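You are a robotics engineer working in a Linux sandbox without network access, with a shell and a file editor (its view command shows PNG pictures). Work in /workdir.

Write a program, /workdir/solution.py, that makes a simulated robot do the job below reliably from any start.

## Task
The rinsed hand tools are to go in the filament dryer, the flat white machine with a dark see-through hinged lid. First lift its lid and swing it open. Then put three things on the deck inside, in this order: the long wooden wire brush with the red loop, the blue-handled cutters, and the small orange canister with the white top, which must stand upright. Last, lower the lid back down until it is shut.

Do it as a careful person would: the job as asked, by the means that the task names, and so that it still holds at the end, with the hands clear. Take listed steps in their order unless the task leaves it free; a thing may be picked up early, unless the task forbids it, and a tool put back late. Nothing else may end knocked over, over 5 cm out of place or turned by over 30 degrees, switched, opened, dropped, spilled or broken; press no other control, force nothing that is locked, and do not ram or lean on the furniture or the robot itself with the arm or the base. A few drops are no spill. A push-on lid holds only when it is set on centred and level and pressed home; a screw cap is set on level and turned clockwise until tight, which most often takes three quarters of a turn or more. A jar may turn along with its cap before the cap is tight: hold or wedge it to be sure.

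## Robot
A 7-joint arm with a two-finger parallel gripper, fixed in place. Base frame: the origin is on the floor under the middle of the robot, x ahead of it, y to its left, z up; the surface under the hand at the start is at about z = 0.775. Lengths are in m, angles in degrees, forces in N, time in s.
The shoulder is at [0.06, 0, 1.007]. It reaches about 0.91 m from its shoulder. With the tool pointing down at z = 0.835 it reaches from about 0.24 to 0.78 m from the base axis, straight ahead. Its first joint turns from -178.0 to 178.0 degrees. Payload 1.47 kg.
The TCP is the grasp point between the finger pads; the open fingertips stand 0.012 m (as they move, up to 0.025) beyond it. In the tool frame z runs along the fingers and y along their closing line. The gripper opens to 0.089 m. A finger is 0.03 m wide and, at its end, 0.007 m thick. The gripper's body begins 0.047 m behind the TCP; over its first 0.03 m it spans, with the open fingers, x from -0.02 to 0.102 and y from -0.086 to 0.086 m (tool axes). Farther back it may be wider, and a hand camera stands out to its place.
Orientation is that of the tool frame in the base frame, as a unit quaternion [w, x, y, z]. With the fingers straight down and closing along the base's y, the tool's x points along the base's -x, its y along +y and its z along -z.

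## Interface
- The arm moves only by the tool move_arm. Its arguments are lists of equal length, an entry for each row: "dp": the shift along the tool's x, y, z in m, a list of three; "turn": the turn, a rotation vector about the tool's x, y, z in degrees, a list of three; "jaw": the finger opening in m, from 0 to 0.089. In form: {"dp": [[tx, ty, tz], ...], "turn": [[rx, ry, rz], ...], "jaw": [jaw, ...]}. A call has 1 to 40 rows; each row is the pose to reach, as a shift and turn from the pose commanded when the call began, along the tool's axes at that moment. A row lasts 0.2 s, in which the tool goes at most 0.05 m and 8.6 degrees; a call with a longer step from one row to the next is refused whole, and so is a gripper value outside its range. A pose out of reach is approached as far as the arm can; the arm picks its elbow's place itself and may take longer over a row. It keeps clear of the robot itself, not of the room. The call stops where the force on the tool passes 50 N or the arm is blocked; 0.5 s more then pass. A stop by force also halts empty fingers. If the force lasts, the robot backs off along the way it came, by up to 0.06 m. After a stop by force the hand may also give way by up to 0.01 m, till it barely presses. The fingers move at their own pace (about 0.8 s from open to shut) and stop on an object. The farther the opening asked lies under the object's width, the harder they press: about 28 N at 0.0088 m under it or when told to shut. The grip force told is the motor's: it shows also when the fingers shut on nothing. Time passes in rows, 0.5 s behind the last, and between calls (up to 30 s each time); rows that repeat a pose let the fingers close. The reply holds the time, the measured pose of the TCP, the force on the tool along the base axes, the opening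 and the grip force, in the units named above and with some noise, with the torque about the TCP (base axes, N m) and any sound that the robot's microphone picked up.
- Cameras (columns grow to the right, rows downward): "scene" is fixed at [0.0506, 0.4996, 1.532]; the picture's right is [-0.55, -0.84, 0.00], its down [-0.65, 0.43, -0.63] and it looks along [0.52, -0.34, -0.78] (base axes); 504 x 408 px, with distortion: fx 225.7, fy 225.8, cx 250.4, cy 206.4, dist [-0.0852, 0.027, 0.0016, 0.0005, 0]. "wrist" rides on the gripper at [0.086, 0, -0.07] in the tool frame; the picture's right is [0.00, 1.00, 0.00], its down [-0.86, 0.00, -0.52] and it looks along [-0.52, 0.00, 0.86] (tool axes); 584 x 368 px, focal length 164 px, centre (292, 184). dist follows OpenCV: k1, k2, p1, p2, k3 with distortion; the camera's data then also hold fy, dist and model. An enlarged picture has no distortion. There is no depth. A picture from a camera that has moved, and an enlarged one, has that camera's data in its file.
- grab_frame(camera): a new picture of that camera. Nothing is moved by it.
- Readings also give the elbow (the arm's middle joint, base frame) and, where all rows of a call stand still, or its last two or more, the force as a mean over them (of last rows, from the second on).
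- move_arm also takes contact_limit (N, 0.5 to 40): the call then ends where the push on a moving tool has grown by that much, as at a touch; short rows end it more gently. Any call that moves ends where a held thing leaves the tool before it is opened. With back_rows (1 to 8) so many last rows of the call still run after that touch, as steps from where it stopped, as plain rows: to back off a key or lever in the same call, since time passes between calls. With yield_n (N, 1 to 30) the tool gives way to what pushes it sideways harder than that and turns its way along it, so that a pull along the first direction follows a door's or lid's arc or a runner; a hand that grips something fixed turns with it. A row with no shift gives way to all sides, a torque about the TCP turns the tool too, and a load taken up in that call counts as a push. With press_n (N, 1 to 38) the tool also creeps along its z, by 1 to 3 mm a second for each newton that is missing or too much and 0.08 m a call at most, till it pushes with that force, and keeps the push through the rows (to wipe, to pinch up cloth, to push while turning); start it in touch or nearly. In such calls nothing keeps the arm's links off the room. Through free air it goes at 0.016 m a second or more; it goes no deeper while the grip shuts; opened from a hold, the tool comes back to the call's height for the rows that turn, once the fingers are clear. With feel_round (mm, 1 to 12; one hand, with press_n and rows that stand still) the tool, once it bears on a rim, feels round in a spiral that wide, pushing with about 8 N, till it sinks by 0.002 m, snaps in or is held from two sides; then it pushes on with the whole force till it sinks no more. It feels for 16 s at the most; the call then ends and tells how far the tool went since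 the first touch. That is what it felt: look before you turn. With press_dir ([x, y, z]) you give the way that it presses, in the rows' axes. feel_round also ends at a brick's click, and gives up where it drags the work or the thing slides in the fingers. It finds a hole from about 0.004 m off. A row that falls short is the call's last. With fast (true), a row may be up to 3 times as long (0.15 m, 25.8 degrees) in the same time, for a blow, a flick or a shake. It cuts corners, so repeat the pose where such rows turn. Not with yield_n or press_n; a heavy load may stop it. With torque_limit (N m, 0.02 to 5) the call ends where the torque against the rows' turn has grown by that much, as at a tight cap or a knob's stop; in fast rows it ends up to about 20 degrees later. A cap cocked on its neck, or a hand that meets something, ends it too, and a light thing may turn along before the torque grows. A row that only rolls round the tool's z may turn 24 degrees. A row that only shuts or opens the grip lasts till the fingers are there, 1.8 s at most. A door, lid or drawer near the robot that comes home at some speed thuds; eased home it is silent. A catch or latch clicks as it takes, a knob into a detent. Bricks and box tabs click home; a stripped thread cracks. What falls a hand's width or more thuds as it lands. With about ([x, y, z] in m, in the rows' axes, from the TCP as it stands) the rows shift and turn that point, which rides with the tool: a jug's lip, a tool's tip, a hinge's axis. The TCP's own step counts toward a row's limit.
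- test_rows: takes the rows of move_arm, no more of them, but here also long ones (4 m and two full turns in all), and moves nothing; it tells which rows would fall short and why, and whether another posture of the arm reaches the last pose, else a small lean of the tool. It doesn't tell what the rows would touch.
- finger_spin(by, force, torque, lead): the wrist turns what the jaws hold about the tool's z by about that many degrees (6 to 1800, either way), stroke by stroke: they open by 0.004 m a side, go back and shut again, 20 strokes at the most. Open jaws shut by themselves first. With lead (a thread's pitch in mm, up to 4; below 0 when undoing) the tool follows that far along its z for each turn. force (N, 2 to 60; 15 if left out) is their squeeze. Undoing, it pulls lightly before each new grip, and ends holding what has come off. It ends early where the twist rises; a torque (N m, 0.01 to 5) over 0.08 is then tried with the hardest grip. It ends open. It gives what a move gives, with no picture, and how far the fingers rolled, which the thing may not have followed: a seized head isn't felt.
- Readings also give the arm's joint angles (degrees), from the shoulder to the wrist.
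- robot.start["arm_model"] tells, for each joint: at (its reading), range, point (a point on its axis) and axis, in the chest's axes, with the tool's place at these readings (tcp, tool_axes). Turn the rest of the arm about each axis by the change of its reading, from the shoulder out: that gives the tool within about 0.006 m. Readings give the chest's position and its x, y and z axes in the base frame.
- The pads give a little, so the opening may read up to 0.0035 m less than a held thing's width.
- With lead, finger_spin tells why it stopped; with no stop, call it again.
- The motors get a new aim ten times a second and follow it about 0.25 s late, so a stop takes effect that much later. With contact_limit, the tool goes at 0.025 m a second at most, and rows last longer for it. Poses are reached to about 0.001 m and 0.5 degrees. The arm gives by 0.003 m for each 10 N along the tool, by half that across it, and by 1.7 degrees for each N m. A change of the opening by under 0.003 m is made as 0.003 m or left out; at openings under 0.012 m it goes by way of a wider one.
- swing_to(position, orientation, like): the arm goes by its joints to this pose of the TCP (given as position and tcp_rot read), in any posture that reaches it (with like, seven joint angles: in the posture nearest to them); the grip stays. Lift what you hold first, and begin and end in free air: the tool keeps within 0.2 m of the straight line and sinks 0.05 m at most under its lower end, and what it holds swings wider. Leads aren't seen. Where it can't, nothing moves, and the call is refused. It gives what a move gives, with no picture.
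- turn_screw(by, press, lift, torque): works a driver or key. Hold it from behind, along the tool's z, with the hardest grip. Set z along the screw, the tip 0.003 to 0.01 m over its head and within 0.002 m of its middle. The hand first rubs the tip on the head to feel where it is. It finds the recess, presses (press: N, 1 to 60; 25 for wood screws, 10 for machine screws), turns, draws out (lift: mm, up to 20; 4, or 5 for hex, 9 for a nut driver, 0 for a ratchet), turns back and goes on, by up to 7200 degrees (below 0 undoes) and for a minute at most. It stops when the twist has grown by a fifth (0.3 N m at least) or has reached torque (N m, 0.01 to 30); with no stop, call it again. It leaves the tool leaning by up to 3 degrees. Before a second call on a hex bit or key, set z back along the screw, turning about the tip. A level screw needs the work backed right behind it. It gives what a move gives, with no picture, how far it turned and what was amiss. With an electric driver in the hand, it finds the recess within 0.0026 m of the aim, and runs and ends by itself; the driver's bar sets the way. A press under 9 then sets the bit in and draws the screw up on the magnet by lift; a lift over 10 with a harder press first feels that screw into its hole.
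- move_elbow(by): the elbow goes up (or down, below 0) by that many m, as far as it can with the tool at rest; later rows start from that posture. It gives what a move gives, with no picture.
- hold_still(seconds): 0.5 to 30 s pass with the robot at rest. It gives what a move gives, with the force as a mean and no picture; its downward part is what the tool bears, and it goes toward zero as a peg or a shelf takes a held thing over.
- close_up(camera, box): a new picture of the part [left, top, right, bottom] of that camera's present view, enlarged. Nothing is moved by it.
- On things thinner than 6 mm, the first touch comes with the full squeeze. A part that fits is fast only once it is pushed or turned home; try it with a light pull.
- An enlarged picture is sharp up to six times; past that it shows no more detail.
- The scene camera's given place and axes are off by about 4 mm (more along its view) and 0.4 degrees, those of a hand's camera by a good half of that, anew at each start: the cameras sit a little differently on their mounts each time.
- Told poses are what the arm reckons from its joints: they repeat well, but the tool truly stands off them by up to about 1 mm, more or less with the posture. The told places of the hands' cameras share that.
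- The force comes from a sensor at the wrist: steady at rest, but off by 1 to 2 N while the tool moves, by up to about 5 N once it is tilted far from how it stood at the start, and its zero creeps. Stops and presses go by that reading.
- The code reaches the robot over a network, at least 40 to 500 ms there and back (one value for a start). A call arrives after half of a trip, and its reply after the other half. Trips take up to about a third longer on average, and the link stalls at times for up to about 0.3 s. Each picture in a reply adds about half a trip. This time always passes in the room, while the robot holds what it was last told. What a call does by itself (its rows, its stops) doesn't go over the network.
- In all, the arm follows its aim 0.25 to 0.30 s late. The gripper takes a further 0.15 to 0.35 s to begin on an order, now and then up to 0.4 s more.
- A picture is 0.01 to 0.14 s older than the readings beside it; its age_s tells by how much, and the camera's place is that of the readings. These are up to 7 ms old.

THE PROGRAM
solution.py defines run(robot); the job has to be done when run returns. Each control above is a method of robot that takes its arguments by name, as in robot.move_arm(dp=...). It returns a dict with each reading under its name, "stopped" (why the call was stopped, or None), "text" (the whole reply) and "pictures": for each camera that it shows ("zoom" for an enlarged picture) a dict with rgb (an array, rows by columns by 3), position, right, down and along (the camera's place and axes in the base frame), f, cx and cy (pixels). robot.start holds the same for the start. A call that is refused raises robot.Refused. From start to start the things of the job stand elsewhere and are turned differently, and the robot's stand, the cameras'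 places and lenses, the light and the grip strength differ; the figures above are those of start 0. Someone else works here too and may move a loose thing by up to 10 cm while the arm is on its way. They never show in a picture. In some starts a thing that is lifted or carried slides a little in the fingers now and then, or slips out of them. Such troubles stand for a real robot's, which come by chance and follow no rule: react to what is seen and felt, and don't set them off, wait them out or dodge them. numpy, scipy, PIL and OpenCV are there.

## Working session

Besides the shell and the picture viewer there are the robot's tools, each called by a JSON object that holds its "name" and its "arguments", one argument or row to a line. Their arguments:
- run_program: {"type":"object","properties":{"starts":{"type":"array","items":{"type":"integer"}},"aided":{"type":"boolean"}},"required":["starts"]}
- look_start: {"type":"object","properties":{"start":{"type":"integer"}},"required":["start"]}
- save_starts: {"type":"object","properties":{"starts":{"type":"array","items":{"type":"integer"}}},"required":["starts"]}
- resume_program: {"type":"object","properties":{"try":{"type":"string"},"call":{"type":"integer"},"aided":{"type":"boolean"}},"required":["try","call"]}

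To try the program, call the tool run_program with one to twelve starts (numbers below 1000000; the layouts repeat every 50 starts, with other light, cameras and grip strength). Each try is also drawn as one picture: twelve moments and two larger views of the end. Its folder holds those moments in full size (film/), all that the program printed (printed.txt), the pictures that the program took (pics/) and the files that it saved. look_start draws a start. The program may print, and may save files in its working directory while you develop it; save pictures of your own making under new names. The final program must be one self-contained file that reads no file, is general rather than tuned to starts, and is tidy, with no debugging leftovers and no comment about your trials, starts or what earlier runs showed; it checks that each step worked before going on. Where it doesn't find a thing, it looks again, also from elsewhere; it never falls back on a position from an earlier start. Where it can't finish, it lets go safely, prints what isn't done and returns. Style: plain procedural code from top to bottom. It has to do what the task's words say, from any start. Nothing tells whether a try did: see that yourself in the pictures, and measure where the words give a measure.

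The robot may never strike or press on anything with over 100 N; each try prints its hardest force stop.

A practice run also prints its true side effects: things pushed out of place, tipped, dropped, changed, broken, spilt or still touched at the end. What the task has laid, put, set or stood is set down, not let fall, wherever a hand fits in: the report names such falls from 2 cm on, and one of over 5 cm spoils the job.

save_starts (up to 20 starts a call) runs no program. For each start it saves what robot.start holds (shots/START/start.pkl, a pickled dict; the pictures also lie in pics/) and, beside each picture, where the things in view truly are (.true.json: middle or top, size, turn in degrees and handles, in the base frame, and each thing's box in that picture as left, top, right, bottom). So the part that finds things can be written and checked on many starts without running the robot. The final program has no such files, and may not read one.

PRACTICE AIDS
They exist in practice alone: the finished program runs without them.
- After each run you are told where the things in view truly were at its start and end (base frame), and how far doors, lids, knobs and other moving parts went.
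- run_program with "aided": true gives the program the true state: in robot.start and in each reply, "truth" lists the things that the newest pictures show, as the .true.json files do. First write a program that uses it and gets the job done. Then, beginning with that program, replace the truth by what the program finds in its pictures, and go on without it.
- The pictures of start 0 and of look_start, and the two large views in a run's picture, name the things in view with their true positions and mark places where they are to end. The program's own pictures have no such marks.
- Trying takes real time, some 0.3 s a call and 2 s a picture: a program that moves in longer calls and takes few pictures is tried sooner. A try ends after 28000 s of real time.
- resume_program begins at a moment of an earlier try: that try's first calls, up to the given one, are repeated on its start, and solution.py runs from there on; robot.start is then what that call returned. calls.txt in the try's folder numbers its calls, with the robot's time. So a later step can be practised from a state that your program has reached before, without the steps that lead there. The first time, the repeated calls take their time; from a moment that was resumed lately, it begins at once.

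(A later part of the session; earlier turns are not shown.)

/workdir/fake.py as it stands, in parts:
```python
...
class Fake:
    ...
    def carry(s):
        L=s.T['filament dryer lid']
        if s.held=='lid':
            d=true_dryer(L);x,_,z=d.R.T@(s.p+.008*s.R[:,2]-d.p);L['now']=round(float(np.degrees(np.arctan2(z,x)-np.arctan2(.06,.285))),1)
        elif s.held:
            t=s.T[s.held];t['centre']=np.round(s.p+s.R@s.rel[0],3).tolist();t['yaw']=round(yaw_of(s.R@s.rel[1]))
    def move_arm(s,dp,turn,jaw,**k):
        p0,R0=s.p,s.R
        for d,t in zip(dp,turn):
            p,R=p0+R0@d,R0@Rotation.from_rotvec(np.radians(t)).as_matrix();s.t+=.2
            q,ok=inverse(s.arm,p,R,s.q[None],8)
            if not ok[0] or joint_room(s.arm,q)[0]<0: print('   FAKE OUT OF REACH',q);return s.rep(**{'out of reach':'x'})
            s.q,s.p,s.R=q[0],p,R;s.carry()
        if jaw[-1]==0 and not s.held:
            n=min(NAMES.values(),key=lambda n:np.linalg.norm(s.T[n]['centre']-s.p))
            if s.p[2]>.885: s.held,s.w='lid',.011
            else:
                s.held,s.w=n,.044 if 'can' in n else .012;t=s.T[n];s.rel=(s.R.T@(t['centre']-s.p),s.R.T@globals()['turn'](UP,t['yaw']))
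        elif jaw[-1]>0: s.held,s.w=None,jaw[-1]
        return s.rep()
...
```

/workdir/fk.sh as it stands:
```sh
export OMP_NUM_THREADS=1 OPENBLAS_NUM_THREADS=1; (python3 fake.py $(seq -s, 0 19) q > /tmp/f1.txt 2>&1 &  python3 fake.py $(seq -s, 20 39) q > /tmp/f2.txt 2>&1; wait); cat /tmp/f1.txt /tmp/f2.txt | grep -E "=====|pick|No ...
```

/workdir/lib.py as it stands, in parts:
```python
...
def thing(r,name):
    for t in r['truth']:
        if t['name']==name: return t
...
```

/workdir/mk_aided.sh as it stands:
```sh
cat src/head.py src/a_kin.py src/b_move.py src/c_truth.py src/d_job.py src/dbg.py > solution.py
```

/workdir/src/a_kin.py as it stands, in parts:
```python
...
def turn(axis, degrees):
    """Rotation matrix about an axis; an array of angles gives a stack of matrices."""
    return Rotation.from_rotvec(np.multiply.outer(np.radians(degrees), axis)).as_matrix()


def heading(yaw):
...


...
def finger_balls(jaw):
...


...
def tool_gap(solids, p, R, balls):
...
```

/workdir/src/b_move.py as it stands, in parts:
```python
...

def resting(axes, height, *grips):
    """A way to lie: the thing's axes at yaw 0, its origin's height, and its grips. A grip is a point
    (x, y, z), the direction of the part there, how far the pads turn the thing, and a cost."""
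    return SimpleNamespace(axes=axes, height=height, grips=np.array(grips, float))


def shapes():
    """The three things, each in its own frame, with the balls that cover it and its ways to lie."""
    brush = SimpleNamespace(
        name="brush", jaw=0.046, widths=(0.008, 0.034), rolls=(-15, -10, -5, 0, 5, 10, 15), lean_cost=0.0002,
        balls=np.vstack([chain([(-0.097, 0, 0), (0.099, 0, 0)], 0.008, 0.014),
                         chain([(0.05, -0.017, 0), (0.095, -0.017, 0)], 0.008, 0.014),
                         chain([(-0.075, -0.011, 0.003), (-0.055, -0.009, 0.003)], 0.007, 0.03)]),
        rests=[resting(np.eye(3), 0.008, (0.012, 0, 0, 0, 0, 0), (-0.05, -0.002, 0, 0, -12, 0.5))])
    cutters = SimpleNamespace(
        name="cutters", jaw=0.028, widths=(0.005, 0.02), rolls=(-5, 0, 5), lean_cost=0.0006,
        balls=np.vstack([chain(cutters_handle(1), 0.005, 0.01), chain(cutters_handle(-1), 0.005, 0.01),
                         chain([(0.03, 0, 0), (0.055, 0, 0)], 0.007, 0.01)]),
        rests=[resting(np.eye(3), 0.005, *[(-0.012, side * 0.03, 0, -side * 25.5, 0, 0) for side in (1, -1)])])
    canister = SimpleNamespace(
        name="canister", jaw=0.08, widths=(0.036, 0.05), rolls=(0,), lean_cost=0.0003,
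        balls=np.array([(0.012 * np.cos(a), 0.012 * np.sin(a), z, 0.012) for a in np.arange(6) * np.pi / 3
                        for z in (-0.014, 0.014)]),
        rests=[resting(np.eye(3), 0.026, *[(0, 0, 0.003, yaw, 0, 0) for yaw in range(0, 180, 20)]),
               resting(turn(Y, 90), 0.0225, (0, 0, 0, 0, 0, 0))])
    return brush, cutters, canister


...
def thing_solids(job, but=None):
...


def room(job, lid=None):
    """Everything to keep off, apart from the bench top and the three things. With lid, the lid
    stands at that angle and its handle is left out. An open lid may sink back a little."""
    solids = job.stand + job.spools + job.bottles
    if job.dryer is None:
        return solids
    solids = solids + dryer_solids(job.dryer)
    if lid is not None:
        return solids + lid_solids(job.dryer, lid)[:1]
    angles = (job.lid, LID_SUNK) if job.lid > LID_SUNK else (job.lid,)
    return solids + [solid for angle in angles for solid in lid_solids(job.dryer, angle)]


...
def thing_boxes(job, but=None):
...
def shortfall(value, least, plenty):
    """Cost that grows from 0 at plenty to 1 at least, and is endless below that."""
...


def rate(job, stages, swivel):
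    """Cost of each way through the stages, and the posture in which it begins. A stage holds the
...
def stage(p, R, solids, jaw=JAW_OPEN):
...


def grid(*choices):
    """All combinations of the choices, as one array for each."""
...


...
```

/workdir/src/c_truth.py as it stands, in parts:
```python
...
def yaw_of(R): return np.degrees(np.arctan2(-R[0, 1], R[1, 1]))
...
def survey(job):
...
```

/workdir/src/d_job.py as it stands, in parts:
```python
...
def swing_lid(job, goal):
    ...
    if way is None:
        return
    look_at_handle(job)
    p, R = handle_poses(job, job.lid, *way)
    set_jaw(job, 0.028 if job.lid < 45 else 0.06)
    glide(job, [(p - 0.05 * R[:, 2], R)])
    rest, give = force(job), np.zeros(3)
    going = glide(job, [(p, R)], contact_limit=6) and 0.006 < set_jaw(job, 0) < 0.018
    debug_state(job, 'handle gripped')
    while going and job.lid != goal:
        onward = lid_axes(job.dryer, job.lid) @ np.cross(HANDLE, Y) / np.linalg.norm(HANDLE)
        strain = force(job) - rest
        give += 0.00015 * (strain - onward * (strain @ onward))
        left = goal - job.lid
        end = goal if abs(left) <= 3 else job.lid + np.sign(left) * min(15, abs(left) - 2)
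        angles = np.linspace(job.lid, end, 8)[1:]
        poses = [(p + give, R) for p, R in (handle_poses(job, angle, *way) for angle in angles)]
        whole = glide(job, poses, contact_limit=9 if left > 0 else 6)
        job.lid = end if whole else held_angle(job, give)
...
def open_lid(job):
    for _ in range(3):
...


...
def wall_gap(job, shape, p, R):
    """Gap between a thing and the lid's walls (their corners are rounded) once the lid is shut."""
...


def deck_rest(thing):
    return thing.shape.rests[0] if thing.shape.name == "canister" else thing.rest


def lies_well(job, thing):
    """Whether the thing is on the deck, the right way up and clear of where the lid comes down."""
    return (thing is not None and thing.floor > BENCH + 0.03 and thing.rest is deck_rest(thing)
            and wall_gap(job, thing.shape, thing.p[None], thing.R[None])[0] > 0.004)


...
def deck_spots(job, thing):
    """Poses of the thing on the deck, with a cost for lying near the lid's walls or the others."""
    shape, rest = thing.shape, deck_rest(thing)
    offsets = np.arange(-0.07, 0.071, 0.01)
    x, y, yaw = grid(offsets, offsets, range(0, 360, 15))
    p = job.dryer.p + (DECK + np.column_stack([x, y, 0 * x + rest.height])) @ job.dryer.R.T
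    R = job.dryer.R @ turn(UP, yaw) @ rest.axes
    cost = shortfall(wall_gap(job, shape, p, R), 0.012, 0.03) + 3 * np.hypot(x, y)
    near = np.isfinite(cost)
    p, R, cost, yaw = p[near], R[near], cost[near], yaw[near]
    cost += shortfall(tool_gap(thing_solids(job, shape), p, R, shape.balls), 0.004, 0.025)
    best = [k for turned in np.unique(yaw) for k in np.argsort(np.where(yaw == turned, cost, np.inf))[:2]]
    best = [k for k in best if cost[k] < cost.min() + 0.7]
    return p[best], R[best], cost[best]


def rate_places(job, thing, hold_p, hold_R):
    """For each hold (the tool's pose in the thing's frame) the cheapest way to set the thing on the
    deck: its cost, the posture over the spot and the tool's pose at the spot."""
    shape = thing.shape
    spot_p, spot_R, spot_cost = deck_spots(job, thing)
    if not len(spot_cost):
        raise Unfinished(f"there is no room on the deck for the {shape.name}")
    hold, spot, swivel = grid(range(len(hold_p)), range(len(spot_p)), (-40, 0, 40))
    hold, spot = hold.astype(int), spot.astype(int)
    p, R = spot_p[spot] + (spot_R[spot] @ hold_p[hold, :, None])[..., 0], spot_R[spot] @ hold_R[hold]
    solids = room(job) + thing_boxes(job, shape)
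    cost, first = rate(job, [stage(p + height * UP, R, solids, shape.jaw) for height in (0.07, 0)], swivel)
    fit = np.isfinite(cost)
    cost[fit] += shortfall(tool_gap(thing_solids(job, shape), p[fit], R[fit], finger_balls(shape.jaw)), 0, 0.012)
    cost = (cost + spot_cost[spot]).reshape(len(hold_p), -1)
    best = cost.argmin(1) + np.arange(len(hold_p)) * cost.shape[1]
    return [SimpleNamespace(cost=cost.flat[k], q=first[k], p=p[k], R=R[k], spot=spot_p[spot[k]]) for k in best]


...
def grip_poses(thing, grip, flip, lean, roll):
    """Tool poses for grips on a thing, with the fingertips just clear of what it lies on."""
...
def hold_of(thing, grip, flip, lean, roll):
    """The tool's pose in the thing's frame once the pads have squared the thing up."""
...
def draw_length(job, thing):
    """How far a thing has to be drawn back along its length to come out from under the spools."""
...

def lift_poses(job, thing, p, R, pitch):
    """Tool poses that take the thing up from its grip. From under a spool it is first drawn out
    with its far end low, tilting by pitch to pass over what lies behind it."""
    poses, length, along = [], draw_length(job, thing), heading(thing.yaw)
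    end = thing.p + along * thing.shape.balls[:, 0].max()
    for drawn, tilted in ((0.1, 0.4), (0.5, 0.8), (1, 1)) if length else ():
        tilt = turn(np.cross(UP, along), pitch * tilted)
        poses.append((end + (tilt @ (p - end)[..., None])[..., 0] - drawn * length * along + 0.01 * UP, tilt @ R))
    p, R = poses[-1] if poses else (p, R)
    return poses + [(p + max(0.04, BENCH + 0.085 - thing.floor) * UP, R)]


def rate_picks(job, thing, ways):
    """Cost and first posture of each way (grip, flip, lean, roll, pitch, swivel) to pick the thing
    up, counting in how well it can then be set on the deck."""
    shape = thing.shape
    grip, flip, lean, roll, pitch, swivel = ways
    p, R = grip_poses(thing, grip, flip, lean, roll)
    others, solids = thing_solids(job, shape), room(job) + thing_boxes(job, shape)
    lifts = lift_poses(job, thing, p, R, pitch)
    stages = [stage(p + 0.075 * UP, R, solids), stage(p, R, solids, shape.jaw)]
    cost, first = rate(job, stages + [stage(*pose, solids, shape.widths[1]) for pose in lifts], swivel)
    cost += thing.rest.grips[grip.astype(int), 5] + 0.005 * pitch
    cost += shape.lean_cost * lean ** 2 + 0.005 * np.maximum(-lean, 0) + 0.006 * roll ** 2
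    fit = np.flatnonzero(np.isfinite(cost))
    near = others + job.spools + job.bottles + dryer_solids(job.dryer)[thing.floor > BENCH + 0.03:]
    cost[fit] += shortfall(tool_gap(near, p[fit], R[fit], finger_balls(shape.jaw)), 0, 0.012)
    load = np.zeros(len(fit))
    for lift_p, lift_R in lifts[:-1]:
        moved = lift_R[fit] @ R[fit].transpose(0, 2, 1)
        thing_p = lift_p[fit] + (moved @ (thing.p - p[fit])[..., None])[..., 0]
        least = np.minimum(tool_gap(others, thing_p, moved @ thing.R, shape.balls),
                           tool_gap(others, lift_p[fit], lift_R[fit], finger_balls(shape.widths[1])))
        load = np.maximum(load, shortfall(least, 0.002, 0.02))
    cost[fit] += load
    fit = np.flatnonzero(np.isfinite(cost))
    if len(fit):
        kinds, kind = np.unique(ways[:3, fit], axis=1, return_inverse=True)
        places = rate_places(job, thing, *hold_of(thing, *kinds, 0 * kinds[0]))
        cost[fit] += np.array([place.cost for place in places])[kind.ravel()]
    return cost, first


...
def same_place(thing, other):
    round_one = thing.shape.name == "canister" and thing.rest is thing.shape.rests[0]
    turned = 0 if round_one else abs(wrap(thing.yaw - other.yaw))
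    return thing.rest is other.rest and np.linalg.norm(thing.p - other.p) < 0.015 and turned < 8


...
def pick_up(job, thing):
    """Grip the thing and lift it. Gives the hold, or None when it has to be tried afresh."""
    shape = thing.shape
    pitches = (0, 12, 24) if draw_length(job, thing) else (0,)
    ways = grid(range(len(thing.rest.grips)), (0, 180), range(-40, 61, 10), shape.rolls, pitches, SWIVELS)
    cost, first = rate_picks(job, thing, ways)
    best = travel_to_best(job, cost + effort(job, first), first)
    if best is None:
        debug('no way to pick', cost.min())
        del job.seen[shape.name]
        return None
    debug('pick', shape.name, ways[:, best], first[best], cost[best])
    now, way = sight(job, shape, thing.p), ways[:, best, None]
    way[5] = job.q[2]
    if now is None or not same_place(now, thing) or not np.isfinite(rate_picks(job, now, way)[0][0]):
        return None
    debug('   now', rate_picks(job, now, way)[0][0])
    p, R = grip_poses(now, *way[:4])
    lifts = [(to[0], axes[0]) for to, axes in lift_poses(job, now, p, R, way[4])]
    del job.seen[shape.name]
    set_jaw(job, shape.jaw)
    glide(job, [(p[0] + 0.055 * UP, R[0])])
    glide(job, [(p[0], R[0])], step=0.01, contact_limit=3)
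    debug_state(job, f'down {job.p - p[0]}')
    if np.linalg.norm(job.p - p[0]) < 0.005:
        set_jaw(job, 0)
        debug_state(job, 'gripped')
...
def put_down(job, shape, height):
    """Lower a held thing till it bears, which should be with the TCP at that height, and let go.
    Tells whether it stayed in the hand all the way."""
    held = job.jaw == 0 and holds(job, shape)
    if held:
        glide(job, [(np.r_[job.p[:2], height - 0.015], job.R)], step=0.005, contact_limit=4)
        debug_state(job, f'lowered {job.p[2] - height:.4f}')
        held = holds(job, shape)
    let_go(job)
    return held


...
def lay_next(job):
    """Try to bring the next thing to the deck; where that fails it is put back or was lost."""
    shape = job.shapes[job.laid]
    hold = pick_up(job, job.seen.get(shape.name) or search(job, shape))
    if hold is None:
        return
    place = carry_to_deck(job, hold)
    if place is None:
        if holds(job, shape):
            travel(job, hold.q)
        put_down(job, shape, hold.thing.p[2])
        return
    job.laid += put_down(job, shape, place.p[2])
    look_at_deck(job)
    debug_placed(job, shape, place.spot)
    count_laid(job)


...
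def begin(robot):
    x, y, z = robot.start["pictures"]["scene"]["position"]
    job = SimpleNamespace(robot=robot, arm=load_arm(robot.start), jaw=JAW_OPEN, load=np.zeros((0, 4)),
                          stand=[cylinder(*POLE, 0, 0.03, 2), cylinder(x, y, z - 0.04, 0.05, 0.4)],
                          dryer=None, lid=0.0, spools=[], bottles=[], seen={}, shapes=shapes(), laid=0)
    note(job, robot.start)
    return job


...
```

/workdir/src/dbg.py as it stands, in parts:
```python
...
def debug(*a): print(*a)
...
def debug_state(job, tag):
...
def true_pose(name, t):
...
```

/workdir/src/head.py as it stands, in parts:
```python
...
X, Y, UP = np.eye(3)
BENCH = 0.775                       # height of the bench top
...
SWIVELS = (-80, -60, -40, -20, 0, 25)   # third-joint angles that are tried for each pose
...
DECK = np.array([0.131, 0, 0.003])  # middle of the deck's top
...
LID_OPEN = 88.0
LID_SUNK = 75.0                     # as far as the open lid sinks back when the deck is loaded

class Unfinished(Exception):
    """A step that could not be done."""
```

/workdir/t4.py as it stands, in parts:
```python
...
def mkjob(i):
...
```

```bash
cd /workdir && python3 - <<'EOF'
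s=open('src/b_move.py').read()
s=s.replace('''    angles = (job.lid, LID_SUNK) if job.lid > LID_SUNK else (job.lid,)
''','''    angles = {job.lid, min(job.lid, max(LID_SUNK, job.lid - job.sunk))}
''')
s=s.replace("An open lid may sink back a little.","The open lid may have sunk back a little.")
s=s.replace('''def resting(axes, height, *grips):''','''def resting(axes, height, *grips, is_round=False):''').replace("grips=np.array(grips, float))","grips=np.array(grips, float), is_round=is_round)")
s=s.replace("for yaw in range(0, 180, 20)]),","for yaw in range(0, 180, 20)], is_round=True),")
open('src/b_move.py','w').write(s)
s=open('src/head.py').read()
s=s.replace("LID_SUNK = 75.0 ","LID_SUNK = 76.0 ")
open('src/head.py','w').write(s)
s=open('src/d_job.py').read()
s=s.replace("dryer=None, lid=0.0,","dryer=None, lid=0.0, sunk=0.0,")
s=s.replace('''    debug_state(job, 'handle gripped')
''','''    debug_state(job, 'handle gripped')
    job.sunk = 2.0
''')
s=s.replace('''    job.laid += put_down(job, shape, place.p[2])
''','''    job.laid += put_down(job, shape, place.p[2])
    job.sunk += 3
''')
s=s.replace('''    round_one = thing.shape.name == "canister" and thing.rest is thing.shape.rests[0]
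    turned = 0 if round_one else''','''    turned = 0 if thing.rest.is_round else''')
old=s[s.index("    cost = shortfall(wall_gap(job, shape, p, R), 0.012, 0.03)"):s.index("def rate_places")]
new='''    cost = shortfall(wall_gap(job, shape, p, R), 0.012, 0.03) + 3 * np.hypot(x, y)
    near = np.isfinite(cost)
    p, R, cost, kind = p[near], R[near], cost[near], (yaw + (x > 0.005) + 2 * (y > 0.005))[near]
    cost += shortfall(tool_gap(thing_solids(job, shape), p, R, shape.balls), 0.004, 0.025)
    best = [np.argmin(np.where(kind == one, cost, np.inf)) for one in np.unique(kind[cost < cost.min() + 0.9])]
    return p[best], R[best], cost[best]


'''
s=s.replace(old,new)
s=s.replace('''        kinds, kind = np.unique(ways[:3, fit], axis=1, return_inverse=True)
''','''        matters = np.array([[not thing.rest.is_round]] * 2 + [[True]])
        kinds, kind = np.unique(ways[:3, fit] * matters, axis=1, return_inverse=True)
''')
s=s.replace("step=0.005, contact_limit=4)","step=0.003, contact_limit=2.5)")
s=s.replace("        debug('no way to pick', cost.min())\n","        debug('no way to pick', cost.min())\n        raise Unfinished('x')\n")
open('src/d_job.py','w').write(s)
EOF
sh mk_aided.sh && sh fk.sh; python3 fake.py 17 | tail -12
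```

```text
0 H1.3 | B [ 1 0 40 -10 0 -80] 2.1 pl 0.1 | C [ 0 0 30 0 0 -40] 1.3 pl 0.7 | K [ 2 0 40 0 0 -60] 2.3 pl 1.7 H1.4 calls 119 cpu 9.5 
1 H0.8 | B [ 1 0 40 -5 0 -80] 1.5 pl 0.1 | C [ 1 0 -30 0 0 0] 1.8 pl 1.1 | K [ 8 180 20 0 0 -20] 0.5 pl 0.4 H0.9 calls 109 cpu 8.3 
2 H0.8 | B [ 1 0 40 -5 0 -80] 1.6 pl 0.1 | C [ 0 0 30 5 0 -20] 1.8 pl 0.7 | K [ 7 180 20 0 0 0] 0.4 pl 0.5 H0.9 calls 109 cpu 9.3 
3 H1.5 | B [ 1 0 30 -15 24 -40] 2.9 pl 0.0 | C [ 1 0 0 0 0 -60] 2.0 pl 1.8 | K [ 1 180 -30 0 0 -20] 1.8 pl 1.1 H1.6 calls 109 cpu 7.2 
4 H0.9 | B [ 1 0 20 0 0 0] 0.5 pl 0.0 | C [ 0 0 30 0 0 -40] 1.2 pl 0.6 | K [ 4 180 -10 0 0 0] 0.3 pl 0.2 H0.9 calls 107 cpu 8.8 
5 H1.1 | B [ 1 0 20 -5 0 -40] 0.8 pl 0.0 | C [ 1 0 10 0 0 -20] 1.2 pl 1.1 | K [ 2 0 20 0 0 -20] 1.5 pl 1.3 H1.2 calls 107 cpu 7.9 
6 H0.8 | B [ 1 0 20 -5 0 -60] 1.0 pl 0.0 | C [ 1 180 10 -5 0 -80] 2.0 pl 1.4 | K [ 6 180 -20 0 0 0] 1.4 pl 1.2 H0.9 calls 112 cpu 9.1 
7 H0.9 | B [ 1 0 10 0 0 -40] 0.6 pl 0.0 | C [ 0 0 30 0 0 0] 1.1 pl 0.2 | K [ 8 180 30 0 0 -40] 0.6 pl 0.3 H1.0 calls 107 cpu 9.6 
8 H0.8 | B [ 1 0 40 -5 12 -80] 1.8 pl 0.1 | C [ 1 180 0 0 0 -40] 1.4 pl 1.2 | K [ 1 180 -20 0 0 0] 1.3 pl 0.9 H0.9 calls 111 cpu 8.8 
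9 H0.9 | B [ 1 0 30 -5 12 -60] 1.1 pl 0.0 | C [ 1 180 0 0 0 -20] 1.3 pl 1.3 | K [ 1 0 50 0 0 -60] 2.2 pl 1.2 H0.9 calls 111 cpu 8.7 
10 H1.0 | B [ 1 180 -10 0 0 0] 0.6 pl 0.0 | C [ 1 180 -10 0 0 0] 0.6 pl 0.6 | K [ 6 180 40 0 0 0] 0.6 pl 0.2 H1.0 calls 99 cpu 7.7 
11 H0.8 | B [ 1 0 20 -5 0 -60] 1.0 pl 0.0 | C [ 1 0 10 0 0 0] 1.2 pl 1.1 | K [ 0 180 -20 0 0 -20] 1.5 pl 1.2 H0.9 calls 107 cpu 9.4 
12 H1.8 | B [ 1 0 20 0 0 0] 0.5 pl 0.0 | C [ 1 0 -10 0 0 0] 1.6 pl 1.6 | K [ 7 180 50 0 0 0] 1.4 pl 0.7 H2.0 calls 107 cpu 9.7 
13 H0.9 | B [ 1 0 20 0 0 0] 0.5 pl 0.0 | C [ 1 180 20 0 0 0] 1.5 pl 1.3 | K [ 1 180 -20 0 0 -40] 1.3 pl 0.8 H1.0 calls 106 cpu 9.0 
14 H1.4 no way to inf Not done: x calls 28 cpu 1.6 
15 H1.0 | B [ 1 0 20 -5 0 -40] 0.8 pl 0.0 | C [ 1 0 10 0 0 25] 1.5 pl 1.1 | K [ 1 180 20 0 0 0] 1.5 pl 1.3 H1.1 calls 117 cpu 10.9 
16 H0.9 | B [ 1 0 20 0 0 -20] 0.6 pl 0.0 | C [ 1 180 0 0 0 0] 1.1 pl 1.1 | K [ 1 180 -30 0 0 -80] 1.5 pl 1.0 H1.0 calls 109 cpu 8.0 
17 H0.8 | B [ 1 0 30 -5 12 -60] 1.1 pl 0.0 | C [ 1 0 10 0 0 -20] 1.2 pl 1.1 | K [ 2 0 -20 0 0 0] 1.4 pl 1.1 H0.9 calls 107 cpu 6.3 
18 H1.1 | B [ 1 0 30 -5 24 -40] 1.2 pl 0.0 | C [ 1 180 -10 5 0 0] 1.3 pl 1.1 | K [ 8 180 20 0 0 0] 1.5 pl 1.3 H1.2 calls 107 cpu 8.0 
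19 H0.9 | B [ 1 180 -10 0 0 -20] 0.6 pl 0.0 | C [ 1 0 -20 -5 0 0] 1.5 pl 1.0 | K [ 7 180 20 0 0 -60] 0.4 pl 0.2 H0.9 calls 101 cpu 6.7 
20 H0.9 | B [ 1 180 -10 0 12 -20] 0.7 pl 0.0 | C [ 1 180 -10 5 0 0] 0.9 pl 0.5 | K [ 5 180 20 0 0 0] 0.7 pl 0.8 H0.9 calls 101 cpu 6.7 
21 H1.1 | B [ 1 0 20 -5 0 -40] 0.8 pl 0.0 | C [ 0 0 30 0 0 0] 1.1 pl 0.6 | K [ 3 0 40 0 0 -60] 1.9 pl 1.2 H1.1 calls 107 cpu 7.4 
22 H0.9 | B [ 1 0 10 0 12 -40] 0.7 pl 0.0 | C [ 0 0 30 0 0 0] 0.7 pl 0.2 | K [ 8 180 30 0 0 -80] 0.7 pl 0.3 H1.0 calls 108 cpu 7.5 
23 H0.9 | B [ 1 180 -10 0 12 -20] 0.7 pl 0.0 | C [ 1 0 20 0 0 0] 1.0 pl 0.8 | K [ 8 180 40 0 0 -40] 0.8 pl 0.2 H1.0 calls 108 cpu 8.4 
24 H1.0 | B [ 1 180 -10 0 0 0] 0.6 pl 0.0 | C [ 1 180 -10 0 0 0] 0.6 pl 0.6 | K [ 8 180 40 0 0 0] 0.6 pl 0.2 H1.0 calls 101 cpu 7.2 
25 H1.0 | B [ 1 0 20 0 12 0] 0.6 pl 0.0 | C [ 1 0 10 0 0 0] 0.9 pl 0.9 | K [ 7 0 -30 0 0 -20] 1.2 pl 0.8 H1.0 calls 106 cpu 7.9 
26 H0.8 | B [ 1 0 40 -5 0 -80] 1.8 pl 0.1 | C [1 0 0 0 0 0] 1.1 pl 1.2 | K [ 0 180 -20 0 0 -40] 1.7 pl 1.2 H0.9 calls 111 cpu 8.2 
27 H1.6 | B [ 1 0 30 -10 0 -60] 1.6 pl 0.0 | C [ 0 0 30 0 0 0] 1.2 pl 0.7 | K [ 2 0 40 0 0 -40] 2.5 pl 1.8 H1.6 calls 106 cpu 7.3 
28 H1.8 | B [ 1 0 20 0 0 0] 0.5 pl 0.0 | C [ 1 180 10 0 0 0] 1.1 pl 1.1 | K [ 2 180 50 0 0 0] 1.4 pl 0.8 H2.0 calls 103 cpu 9.6 
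29 H0.8 | B [ 1 0 20 -5 0 -60] 1.0 pl 0.0 | C [ 1 180 0 0 0 0] 1.3 pl 1.3 | K [ 4 0 50 0 0 -60] 2.4 pl 1.2 H0.9 calls 112 cpu 9.0 
30 H1.6 | B [ 1 0 40 -10 12 -80] 1.9 pl 0.1 | C [ 0 0 30 0 0 -20] 1.3 pl 0.7 | K [ 7 180 -10 0 0 0] 1.3 pl 1.2 H1.6 calls 111 cpu 7.9 
31 H1.6 | B [ 1 0 10 -15 12 -40] 2.7 pl 0.1 | C [ 0 0 20 0 0 25] 1.8 pl 1.4 | K [ 0 0 10 0 0 0] 1.3 pl 1.3 H1.6 calls 104 cpu 6.9 
32 H0.8 | B [ 1 0 30 -10 24 -40] 1.6 pl 0.0 | C [ 1 0 10 0 0 0] 1.1 pl 1.1 | K [ 1 180 -20 0 0 -40] 1.5 pl 1.0 H0.9 calls 106 cpu 8.4 
33 H1.0 | B [ 1 0 20 0 0 0] 0.5 pl 0.0 | C [ 0 0 30 0 0 -20] 1.1 pl 0.5 | K [ 6 180 -10 0 0 0] 0.2 pl 0.2 H1.0 calls 106 cpu 9.3 
34 H1.1 | B [ 1 0 20 -5 0 -40] 0.8 pl 0.0 | C [ 1 180 30 0 0 -80] 1.8 pl 1.0 | K [ 7 180 -10 0 0 0] 0.5 pl 0.4 H1.1 calls 112 cpu 10.0 
35 H0.8 | B [ 1 0 40 -5 12 -80] 1.8 pl 0.1 | C [ 0 0 30 0 0 0] 1.2 pl 0.7 | K [ 0 0 20 0 0 -20] 0.5 pl 0.4 H0.9 calls 109 cpu 8.8 
36 H1.4 | B [ 1 0 40 -10 0 -80] 2.2 pl 0.1 no way to inf Not done: x calls 54 cpu 4.1 
37 H1.0 | B [ 1 0 20 0 0 0] 0.5 pl 0.0 | C [ 1 180 -10 0 0 0] 0.9 pl 0.9 | K [ 2 180 -30 0 0 0] 1.2 pl 0.8 H1.0 calls 104 cpu 8.7 
38 H1.1 | B [ 1 0 20 -5 12 -40] 0.9 pl 0.0 | C [ 0 0 30 0 0 -40] 1.3 pl 0.6 | K [ 7 180 -10 0 0 0] 0.5 pl 0.4 H1.1 calls 104 cpu 8.3 
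39 H1.1 | B [ 1 0 20 -5 0 -40] 0.8 pl 0.0 | C [ 1 180 0 0 0 0] 1.3 pl 1.3 | K [ 1 0 50 0 0 -40] 1.9 pl 1.0 H1.1 calls 107 cpu 6.9 handle way (array([ 1.  ,  0.  , -8.  ,  0.15]), np.float64(0.0), np.float64(0.909322711220968))
 111.8 #93 handle gripped | p [0.3351, 0.1371, 1.1219] F [0, 0, 0] w 0.011 q [25, -36, 0, 125, 2, 87, -110] lid 88.0 [0.371, 0.173, 0.827] 
 113.2 #94 lid 73.0 give [0. 0. 0.] | p [0.3891, 0.1911, 1.1251] F [0, 0, 0] w 0.011 q [25, -20, 3, 112, 2, 86, -107] lid 73.0 [0.371, 0.173, 0.827] 
 114.6 #95 lid 58.0 give [0. 0. 0.] | p [0.4417, 0.2437, 1.1085] F [0, 0, 0] w 0.011 q [26, -5, 6, 99, 1, 85, -103] lid 58.0 [0.371, 0.173, 0.827] 
 116.0 #96 lid 43.0 give [0. 0. 0.] | p [0.4896, 0.2916, 1.0732] F [0, 0, 0] w 0.011 q [28, 10, 7, 87, -1, 84, -100] lid 43.0 [0.371, 0.173, 0.827] 
 117.4 #97 lid 28.0 give [0. 0. 0.] | p [0.5294, 0.3314, 1.0218] F [0, 0, 0] w 0.011 q [30, 23, 8, 76, -4, 84, -98] lid 28.0 [0.371, 0.173, 0.827] 
 118.8 #98 lid 13.0 give [0. 0. 0.] | p [0.5584, 0.3604, 0.9575] F [0, 0, 0] w 0.011 q [32, 36, 7, 67, -5, 83, -96] lid 13.0 [0.371, 0.173, 0.827] 
 120.2 #99 lid 1.4 give [0. 0. 0.] | p [0.5722, 0.3742, 0.9019] F [0, 0, 0] w 0.011 q [33, 44, 7, 62, -6, 81, -96] lid 1.4 [0.371, 0.173, 0.827] 
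 121.6 #100 lid -0.6 give [0. 0. 0.] | p [0.5738, 0.3758, 0.8919] F [0, 0, 0] w 0.011 q [33, 46, 7, 62, -6, 81, -96] lid -0.6 [0.371, 0.173, 0.827] 
 123.0 #104 handle left | p [0.5797, 0.3817, 0.9513] F [0, 0, 0] w 0.089 q [34, 49, 7, 46, -6, 93, -96] lid -0.6 [0.371, 0.173, 0.827] 
DONE
calls 107 cpu 6.4
```

```bash
cd /workdir && cat > t8.py <<'EOF'
from t4 import *
import io,contextlib
for i,name in ((14,'brush'),(36,'cutters')):
    job=mkjob(i); job.lid=88; job.sunk=2; thing=job.seen[name]; shape=thing.shape
    print({n:(job.dryer.R.T@(t.p-job.dryer.p),t.yaw-yaw_of(job.dryer.R)) for n,t in job.seen.items()}, np.hypot(*(thing.p-job.arm.points[0])[:2]), thing.yaw, np.degrees(np.arctan2(thing.p[1],thing.p[0]-.06)))
    ways = grid(range(len(thing.rest.grips)), (0, 180), range(-40, 61, 10), shape.rolls, (0,12,24), SWIVELS)
    grip, flip, lean, roll, pitch, swivel = ways
    p, R = grip_poses(thing, grip, flip, lean, roll)
    others, solids = thing_solids(job, shape), room(job) + thing_boxes(job, shape)
    lifts = lift_poses(job, thing, p, R, pitch)
    stages = [stage(p + 0.075 * UP, R, solids), stage(p, R, solids, shape.jaw)]+[stage(*pose, solids, shape.widths[1]) for pose in lifts]
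    for k in range(1,len(stages)+1):
        c,f=rate(job,stages[:k],swivel); print(k,np.isfinite(c).sum(), ways[:,c.argmin()], c.min())
    c,f=rate(job,[stage(s.p,s.R,[]) for s in stages],swivel); print('free',np.isfinite(c).sum(), np.unique(ways[:5,np.isfinite(c)],axis=1).T.astype(int).tolist()[:30])
EOF
python3 t8.py | grep -v rue
```

```text
Traceback (most recent call last):
  File "/workdir/t8.py", line 4, in <module>
    job=mkjob(i); job.lid=88; job.sunk=2; thing=job.seen[name]; shape=thing.shape
  File "/workdir/t4.py", line 9, in mkjob
    note(job, robot.start); survey(job); return job
                            ~~~~~~^^^^^
  File "<string>", line 472, in survey
  File "<string>", line 441, in go_and_view
  File "<string>", line 268, in room
AttributeError: 'types.SimpleNamespace' object has no attribute 'sunk'
```

```bash
cd /workdir && cat > t4.py <<'EOF'
import sys; ARGS=sys.argv[1:]; sys.argv=['x','']
src=open('fake.py').read().split('for i in map')[0]; exec(src)
def mkjob(i):
    job=begin(Fake(i)); survey(job); return job
EOF
python3 t8.py | grep -v rue
```

```text
{'brush': (array([ 0.3369,  0.4837, -0.044 ]), np.float64(90.0)), 'cutters': (array([ 0.1674,  0.3515, -0.047 ]), np.float64(-19.000000000000007)), 'canister': (array([ 0.3486,  0.3048, -0.026 ]), np.float64(-45.00000000000001))} 0.8248041227070124 135.0 72.91724445696926
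1 135 [  1. 180. -40.  15.   0. -60.] 0.23091792097185596
2 39 [  1.   0.  30. -15.   0. -60.] 0.2550416661267326
3 33 [  1.   0.  30. -15.   0. -60.] 0.2550416661267326
4 31 [  1.   0.  30. -15.  12. -60.] 0.2550416661267326
5 31 [  1.   0.  30. -15.  12. -60.] 0.2550416661267326
6 24 [  1.   0.  30. -15.  12. -60.] 0.2550416661267326
free 212 [[0, 0, 30, -15, 0], [0, 0, 40, -15, 0], [0, 0, 40, -15, 12], [0, 0, 50, -15, 0], [0, 0, 50, -15, 12], [0, 0, 60, -15, 0], [0, 0, 60, -15, 12], [0, 0, 60, -15, 24], [0, 180, -40, 15, 0], [0, 180, -40, 15, 12], [0, 180, -30, 15, 0], [1, 0, 20, -15, 0], [1, 0, 20, -15, 12], [1, 0, 30, -15, 0], [1, 0, 30, -15, 12], [1, 0, 40, -15, 0], [1, 0, 40, -15, 12], [1, 0, 40, -10, 0], [1, 0, 40, -10, 12], [1, 0, 50, -15, 0], [1, 0, 50, -15, 12], [1, 0, 50, -15, 24], [1, 0, 50, -10, 0], [1, 0, 50, -10, 12], [1, 0, 60, -15, 0], [1, 0, 60, -15, 12], [1, 0, 60, -15, 24], [1, 0, 60, -10, 0], [1, 0, 60, -10, 12], [1, 180, -40, 10, 0]]
{'brush': (array([ 0.3369,  0.4837, -0.044 ]), np.float64(90.0)), 'cutters': (array([ 0.4329,  0.1895, -0.047 ]), np.float64(-62.00000000000001)), 'canister': (array([ 0.2171,  0.2157, -0.026 ]), np.float64(-45.00000000000001))} 0.8298248501109218 -17.0 51.35777603185622
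1 186 [  1.   0.  50.   5.   0. -20.] 0.06
2 138 [  1.   0.  50.   5.   0. -40.] 0.16112344789924907
3 138 [  1.   0.  50.   5.   0. -40.] 0.16112344789924907
free 288 [[1, 0, 30, 0, 0], [1, 0, 30, 0, 12], [1, 0, 30, 0, 24], [1, 0, 30, 5, 0], [1, 0, 30, 5, 12], [1, 0, 30, 5, 24], [1, 0, 40, -5, 0], [1, 0, 40, -5, 12], [1, 0, 40, -5, 24], [1, 0, 40, 0, 0], [1, 0, 40, 0, 12], [1, 0, 40, 0, 24], [1, 0, 40, 5, 0], [1, 0, 40, 5, 12], [1, 0, 40, 5, 24], [1, 0, 50, -5, 0], [1, 0, 50, -5, 12], [1, 0, 50, -5, 24], [1, 0, 50, 0, 0], [1, 0, 50, 0, 12], [1, 0, 50, 0, 24], [1, 0, 50, 5, 0], [1, 0, 50, 5, 12], [1, 0, 50, 5, 24], [1, 0, 60, -5, 0], [1, 0, 60, -5, 12], [1, 0, 60, -5, 24], [1, 0, 60, 0, 0], [1, 0, 60, 0, 12], [1, 0, 60, 0, 24]]
```

```bash
cd /workdir && python3 - <<'EOF'
s=open('src/d_job.py').read()
old=s[s.index("def lift_poses"):s.index("def rate_picks")]
new='''def lift_poses(job, thing, p, R, pitch, swing):
    """Tool poses that take the thing up from its grip. From under a spool it is first drawn out
    with its far end low, tilting by pitch or turning by swing to miss what lies behind it."""
    poses, length, along = [], draw_length(job, thing), heading(thing.yaw)
    end = thing.p + along * thing.shape.balls[:, 0].max()
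    for drawn, tilted in ((0.1, 0.4), (0.4, 0.7), (0.7, 0.9), (1, 1)) if length else ():
        tilt = turn(UP, swing * drawn) @ turn(np.cross(UP, along), pitch * tilted)
        poses.append((end + (tilt @ (p - end)[..., None])[..., 0] - drawn * length * along + 0.01 * UP, tilt @ R))
    p, R = poses[-1] if poses else (p, R)
    return poses + [(p + max(0.04, BENCH + 0.085 - thing.floor) * UP, R)]


'''
s=s.replace(old,new)
s=s.replace("(grip, flip, lean, roll, pitch, swivel) to pick the thing\n    up, counting","(grip, flip, lean, roll, pitch, swing, swivel) to pick the\n    thing up, counting")
s=s.replace("grip, flip, lean, roll, pitch, swivel = ways","grip, flip, lean, roll, pitch, swing, swivel = ways")
s=s.replace("lifts = lift_poses(job, thing, p, R, pitch)","lifts = lift_poses(job, thing, p, R, pitch, swing)")
s=s.replace("+ 0.005 * pitch","+ 0.005 * pitch + 0.01 * np.abs(swing)")
s=s.replace('''    pitches = (0, 12, 24) if draw_length(job, thing) else (0,)
    ways = grid(range(len(thing.rest.grips)), (0, 180), range(-40, 61, 10), shape.rolls, pitches, SWIVELS)
''','''    exits = ((0, 12, 24), (-22, 0, 22)) if draw_length(job, thing) else ((0,), (0,))
    ways = grid(range(len(thing.rest.grips)), (0, 180), range(-30, 61, 10), shape.rolls, *exits, SWIVELS)
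''')
s=s.replace("way[5] = job.q[2]","way[-1] = job.q[2]").replace("lift_poses(job, now, p, R, way[4])","lift_poses(job, now, p, R, *way[4:6])")
s=s.replace('''    cost, first = rate(job, [stage(p + height * UP, R, solids, shape.jaw) for height in (0.07, 0)], swivel)
    fit = np.isfinite(cost)
    cost[fit] += shortfall(tool_gap(thing_solids(job, shape), p[fit], R[fit], finger_balls(shape.jaw)), 0, 0.012)
''','''    jaw = shape.widths[1] + 0.01
    cost, first = rate(job, [stage(p + height * UP, R, solids, jaw) for height in (0.07, 0)], swivel)
    fit = np.isfinite(cost)
    cost[fit] += shortfall(tool_gap(thing_solids(job, shape), p[fit], R[fit], finger_balls(jaw)), 0, 0.012)
''')
open('src/d_job.py','w').write(s)
EOF
sh mk_aided.sh; python3 fake.py 14 q | grep -E "pick|place|Not|cpu"; cat > t8.py <<'EOF'
from t4 import *
job=mkjob(36); open_lid(job); lay_next(job)
thing=job.seen['cutters']
print(job.dryer.R.T@(job.seen['brush'].p-job.dryer.p)-DECK, job.seen['brush'].yaw-yaw_of(job.dryer.R))
k=grid((0,1),(0,180),range(-30,61,10))
pl=rate_places(job,thing,*hold_of(thing,*k,0*k[0]))
print(np.array([p.cost for p in pl]).reshape(4,-1))
p,R,c=deck_spots(job,thing)
for a,b,d in zip(p,R,c): print((job.dryer.R.T@(a-job.dryer.p)-DECK)[:2],round(yaw_of(job.dryer.R.T@b)),round(d,2),end=' | ')
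EOF
python3 t8.py | tail -7
```

```text
pick brush [  1.   0.  30. -15.  24. -22. -60.] [  84.6254   70.8413  -60.       47.1548   87.465    71.0945 -101.5961] 3.3432090872000195
place 0.009973900030544639 [ 50.1261  35.9862   0.      72.9868 -23.1657  90.5989 131.9289] [-0.     0.     0.008]
   placed brush (array([ 0.0069, -0.0056, -0.    ]), 'wall', array([0.0204]))
pick cutters [ 1.  0. 10.  0.  0.  0.  0.] [ 69.052   20.2793   0.     108.7927  -4.536   41.4806  20.7007] 1.8882021780007694
place 1.8282021780007693 [  28.759    37.0501    0.       71.009     9.1692   76.6508 -119.2294] [ 0.06  -0.02   0.005]
   placed cutters (array([-0.0006, -0.    , -0.    ]), 'wall', array([0.0224]))
pick canister [  1. 180. -30.   0.   0.   0. -40.] [  87.1812   59.4243  -40.       61.6654   15.3999   45.5644 -138.4744] 1.9166146109032127
place 1.1738373781172835 [ 68.0247  36.6616 -40.      80.1908  12.027   99.343  -22.8679] [-0.04   0.03   0.026]
   placed canister (array([ 0.0002,  0.0004, -0.    ]), 'wall', array([0.0536]))
calls 109 cpu 8.5
   placed brush (array([ 0.0076, -0.0063, -0.    ]), 'wall', array([0.0197]))
[ 0.0076 -0.0063  0.008 ] -123.0
[[1.403  1.8113    inf    inf    inf 2.3524 0.653  0.8505 0.7943 1.7102]
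 [0.709  2.2603    inf    inf    inf    inf 2.5903 1.5948 3.46      inf]
 [1.2472 2.4421 2.089  2.0057 1.882  2.2757    inf    inf    inf    inf]
 [   inf 2.2749 1.8834 2.0075 2.0916 2.4446 1.2467 1.4326 1.8135 4.1205]]
[-0.02  0.06] 30 0.72 | [-0.02  0.05] 45 1.24 | [ 0.06 -0.02] 75 0.79 | [-0.06 -0.  ] -120 1.26 | [-0.06  0.02] -120 0.89 | [-0.06 -0.  ] -105 0.82 | [-0.06  0.02] -105 0.41 | [-0.05  0.04] -90 1.17 | 
```

```bash
cd /workdir && python3 - <<'EOF'
s=open('src/b_move.py').read()
s=s.replace('name="cutters", jaw=0.028,','name="cutters", jaw=0.038,')
s=s.replace('''        rests=[resting(np.eye(3), 0.005, *[(-0.012, side * 0.03, 0, -side * 25.5, 0, 0) for side in (1, -1)])])''',
'''        rests=[resting(np.eye(3), 0.005, *[(-0.012, side * 0.03, 0, skew - side * 25.5, skew, abs(skew) / 15)
                                           for side in (1, -1) for skew in (0, -24, 24)])])''')
open('src/b_move.py','w').write(s)
s=open('src/d_job.py').read()
s=s.replace('''def rate_places(job, thing, hold_p, hold_R):''','''def bench_spots(job, thing):
    """Poses nearer to the robot, where a far thing can be put down to be taken with a better grip."""
    back, aside, yaw = grid((0.1, 0.15, 0.2), (-0.08, -0.04, 0, 0.04, 0.08), (-30, 0, 30))
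    outward = (thing.p - job.arm.points[0]) * (1, 1, 0)
    reach = np.linalg.norm(outward)
    p = thing.p + (np.outer(aside, np.cross(UP, outward)) - np.outer(back, outward)) / reach
    R = turn(UP, yaw) @ thing.R
    cost = 4 - 2 * back + shortfall(tool_gap(room(job) + thing_boxes(job, thing.shape), p, R, thing.shape.balls), 0.02, 0.06)
    best = [k for k in np.argsort(cost)[:6] if np.isfinite(cost[k]) and reach - back[k] > 0.55 and not on_deck(thing)]
    return p[best], R[best], cost[best]


def rate_places(job, thing, hold_p, hold_R):''')
s=s.replace("spot_p, spot_R, spot_cost = deck_spots(job, thing)","spot_p, spot_R, spot_cost = map(np.concatenate, zip(deck_spots(job, thing), bench_spots(job, thing)))")
s=s.replace('''def deck_rest(thing):''','''def on_deck(thing):
    return thing.floor > BENCH + 0.03


def deck_rest(thing):''')
s=s.replace("thing is not None and thing.floor > BENCH + 0.03 and","thing is not None and on_deck(thing) and").replace("[thing.floor > BENCH + 0.03:]","[on_deck(thing):]")
open('src/d_job.py','w').write(s)
s=open('fake.py').read()
s=s.replace("t['yaw']=round(yaw_of(s.R@s.rel[1]))","t['yaw']=round(yaw_of(s.R@s.rel[1]))")
s=s.replace("t=s.T[n];s.rel=(s.R.T@(t['centre']-s.p),s.R.T@globals()['turn'](UP,t['yaw']))",
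"""t=s.T[n];T=globals()['turn'];dy=0
                if 'cut' in n:
                    P,Q=true_pose('cutters',t);side=np.sign((s.p-P)@Q[:,1]);dy=(yaw_of(s.R@np.diag([1,-1,-1]))-(yaw_of(Q)-side*25.5)+90)%180-90
                if 'brush' in n and np.linalg.norm((t['centre']-s.p)[:2])>.03: dy=-12
                s.rel=(s.R.T@T(UP,dy)@(t['centre']-s.p),s.R.T@T(UP,t['yaw']+dy))""")
open('fake.py','w').write(s)
EOF
sh mk_aided.sh && sh fk.sh | grep -E "^(3|14|31|36|0) |Not|way|FAKE|Error"
```

```text
0 H1.3 | B [ 1 0 40 -10 0 0 -80] 2.1 pl 0.1 | C [ 3 0 20 0 0 0 -60] 1.4 pl 1.0 | K [ 3 0 50 0 0 0 -60] 2.0 pl 1.0 H1.4 calls 122 cpu 11.0 
3 H1.5 | B [ 1 0 30 -10 0 -22 -60] 2.1 pl 0.0 | C [ 3 0 20 0 0 0 0] 1.3 pl 1.1 | K [ 0 0 50 0 0 0 -20] 1.6 pl 0.8 H1.6 calls 109 cpu 9.1 
14 H1.4 | B [ 1 0 30 -15 24 -22 -60] 3.3 pl 0.0 no way to inf Not done: x calls 50 cpu 4.0 
31 H1.6 | B [ 1 0 10 -15 12 0 -40] 2.7 pl 0.1 | C [3 0 0 0 0 0 0] 1.9 pl 2.0 | K [ 5 0 40 0 0 0 0] 1.2 pl 0.8 H1.6 calls 107 cpu 8.5 
36 H1.4 | B [ 1 0 40 -10 0 0 -80] 2.2 pl 0.1 | C [ 3 0 30 0 0 0 -80] 2.0 pl 1.2 | K [ 1 0 50 0 0 0 -20] 1.8 pl 1.0 H1.4 calls 118 cpu 10.1 
```

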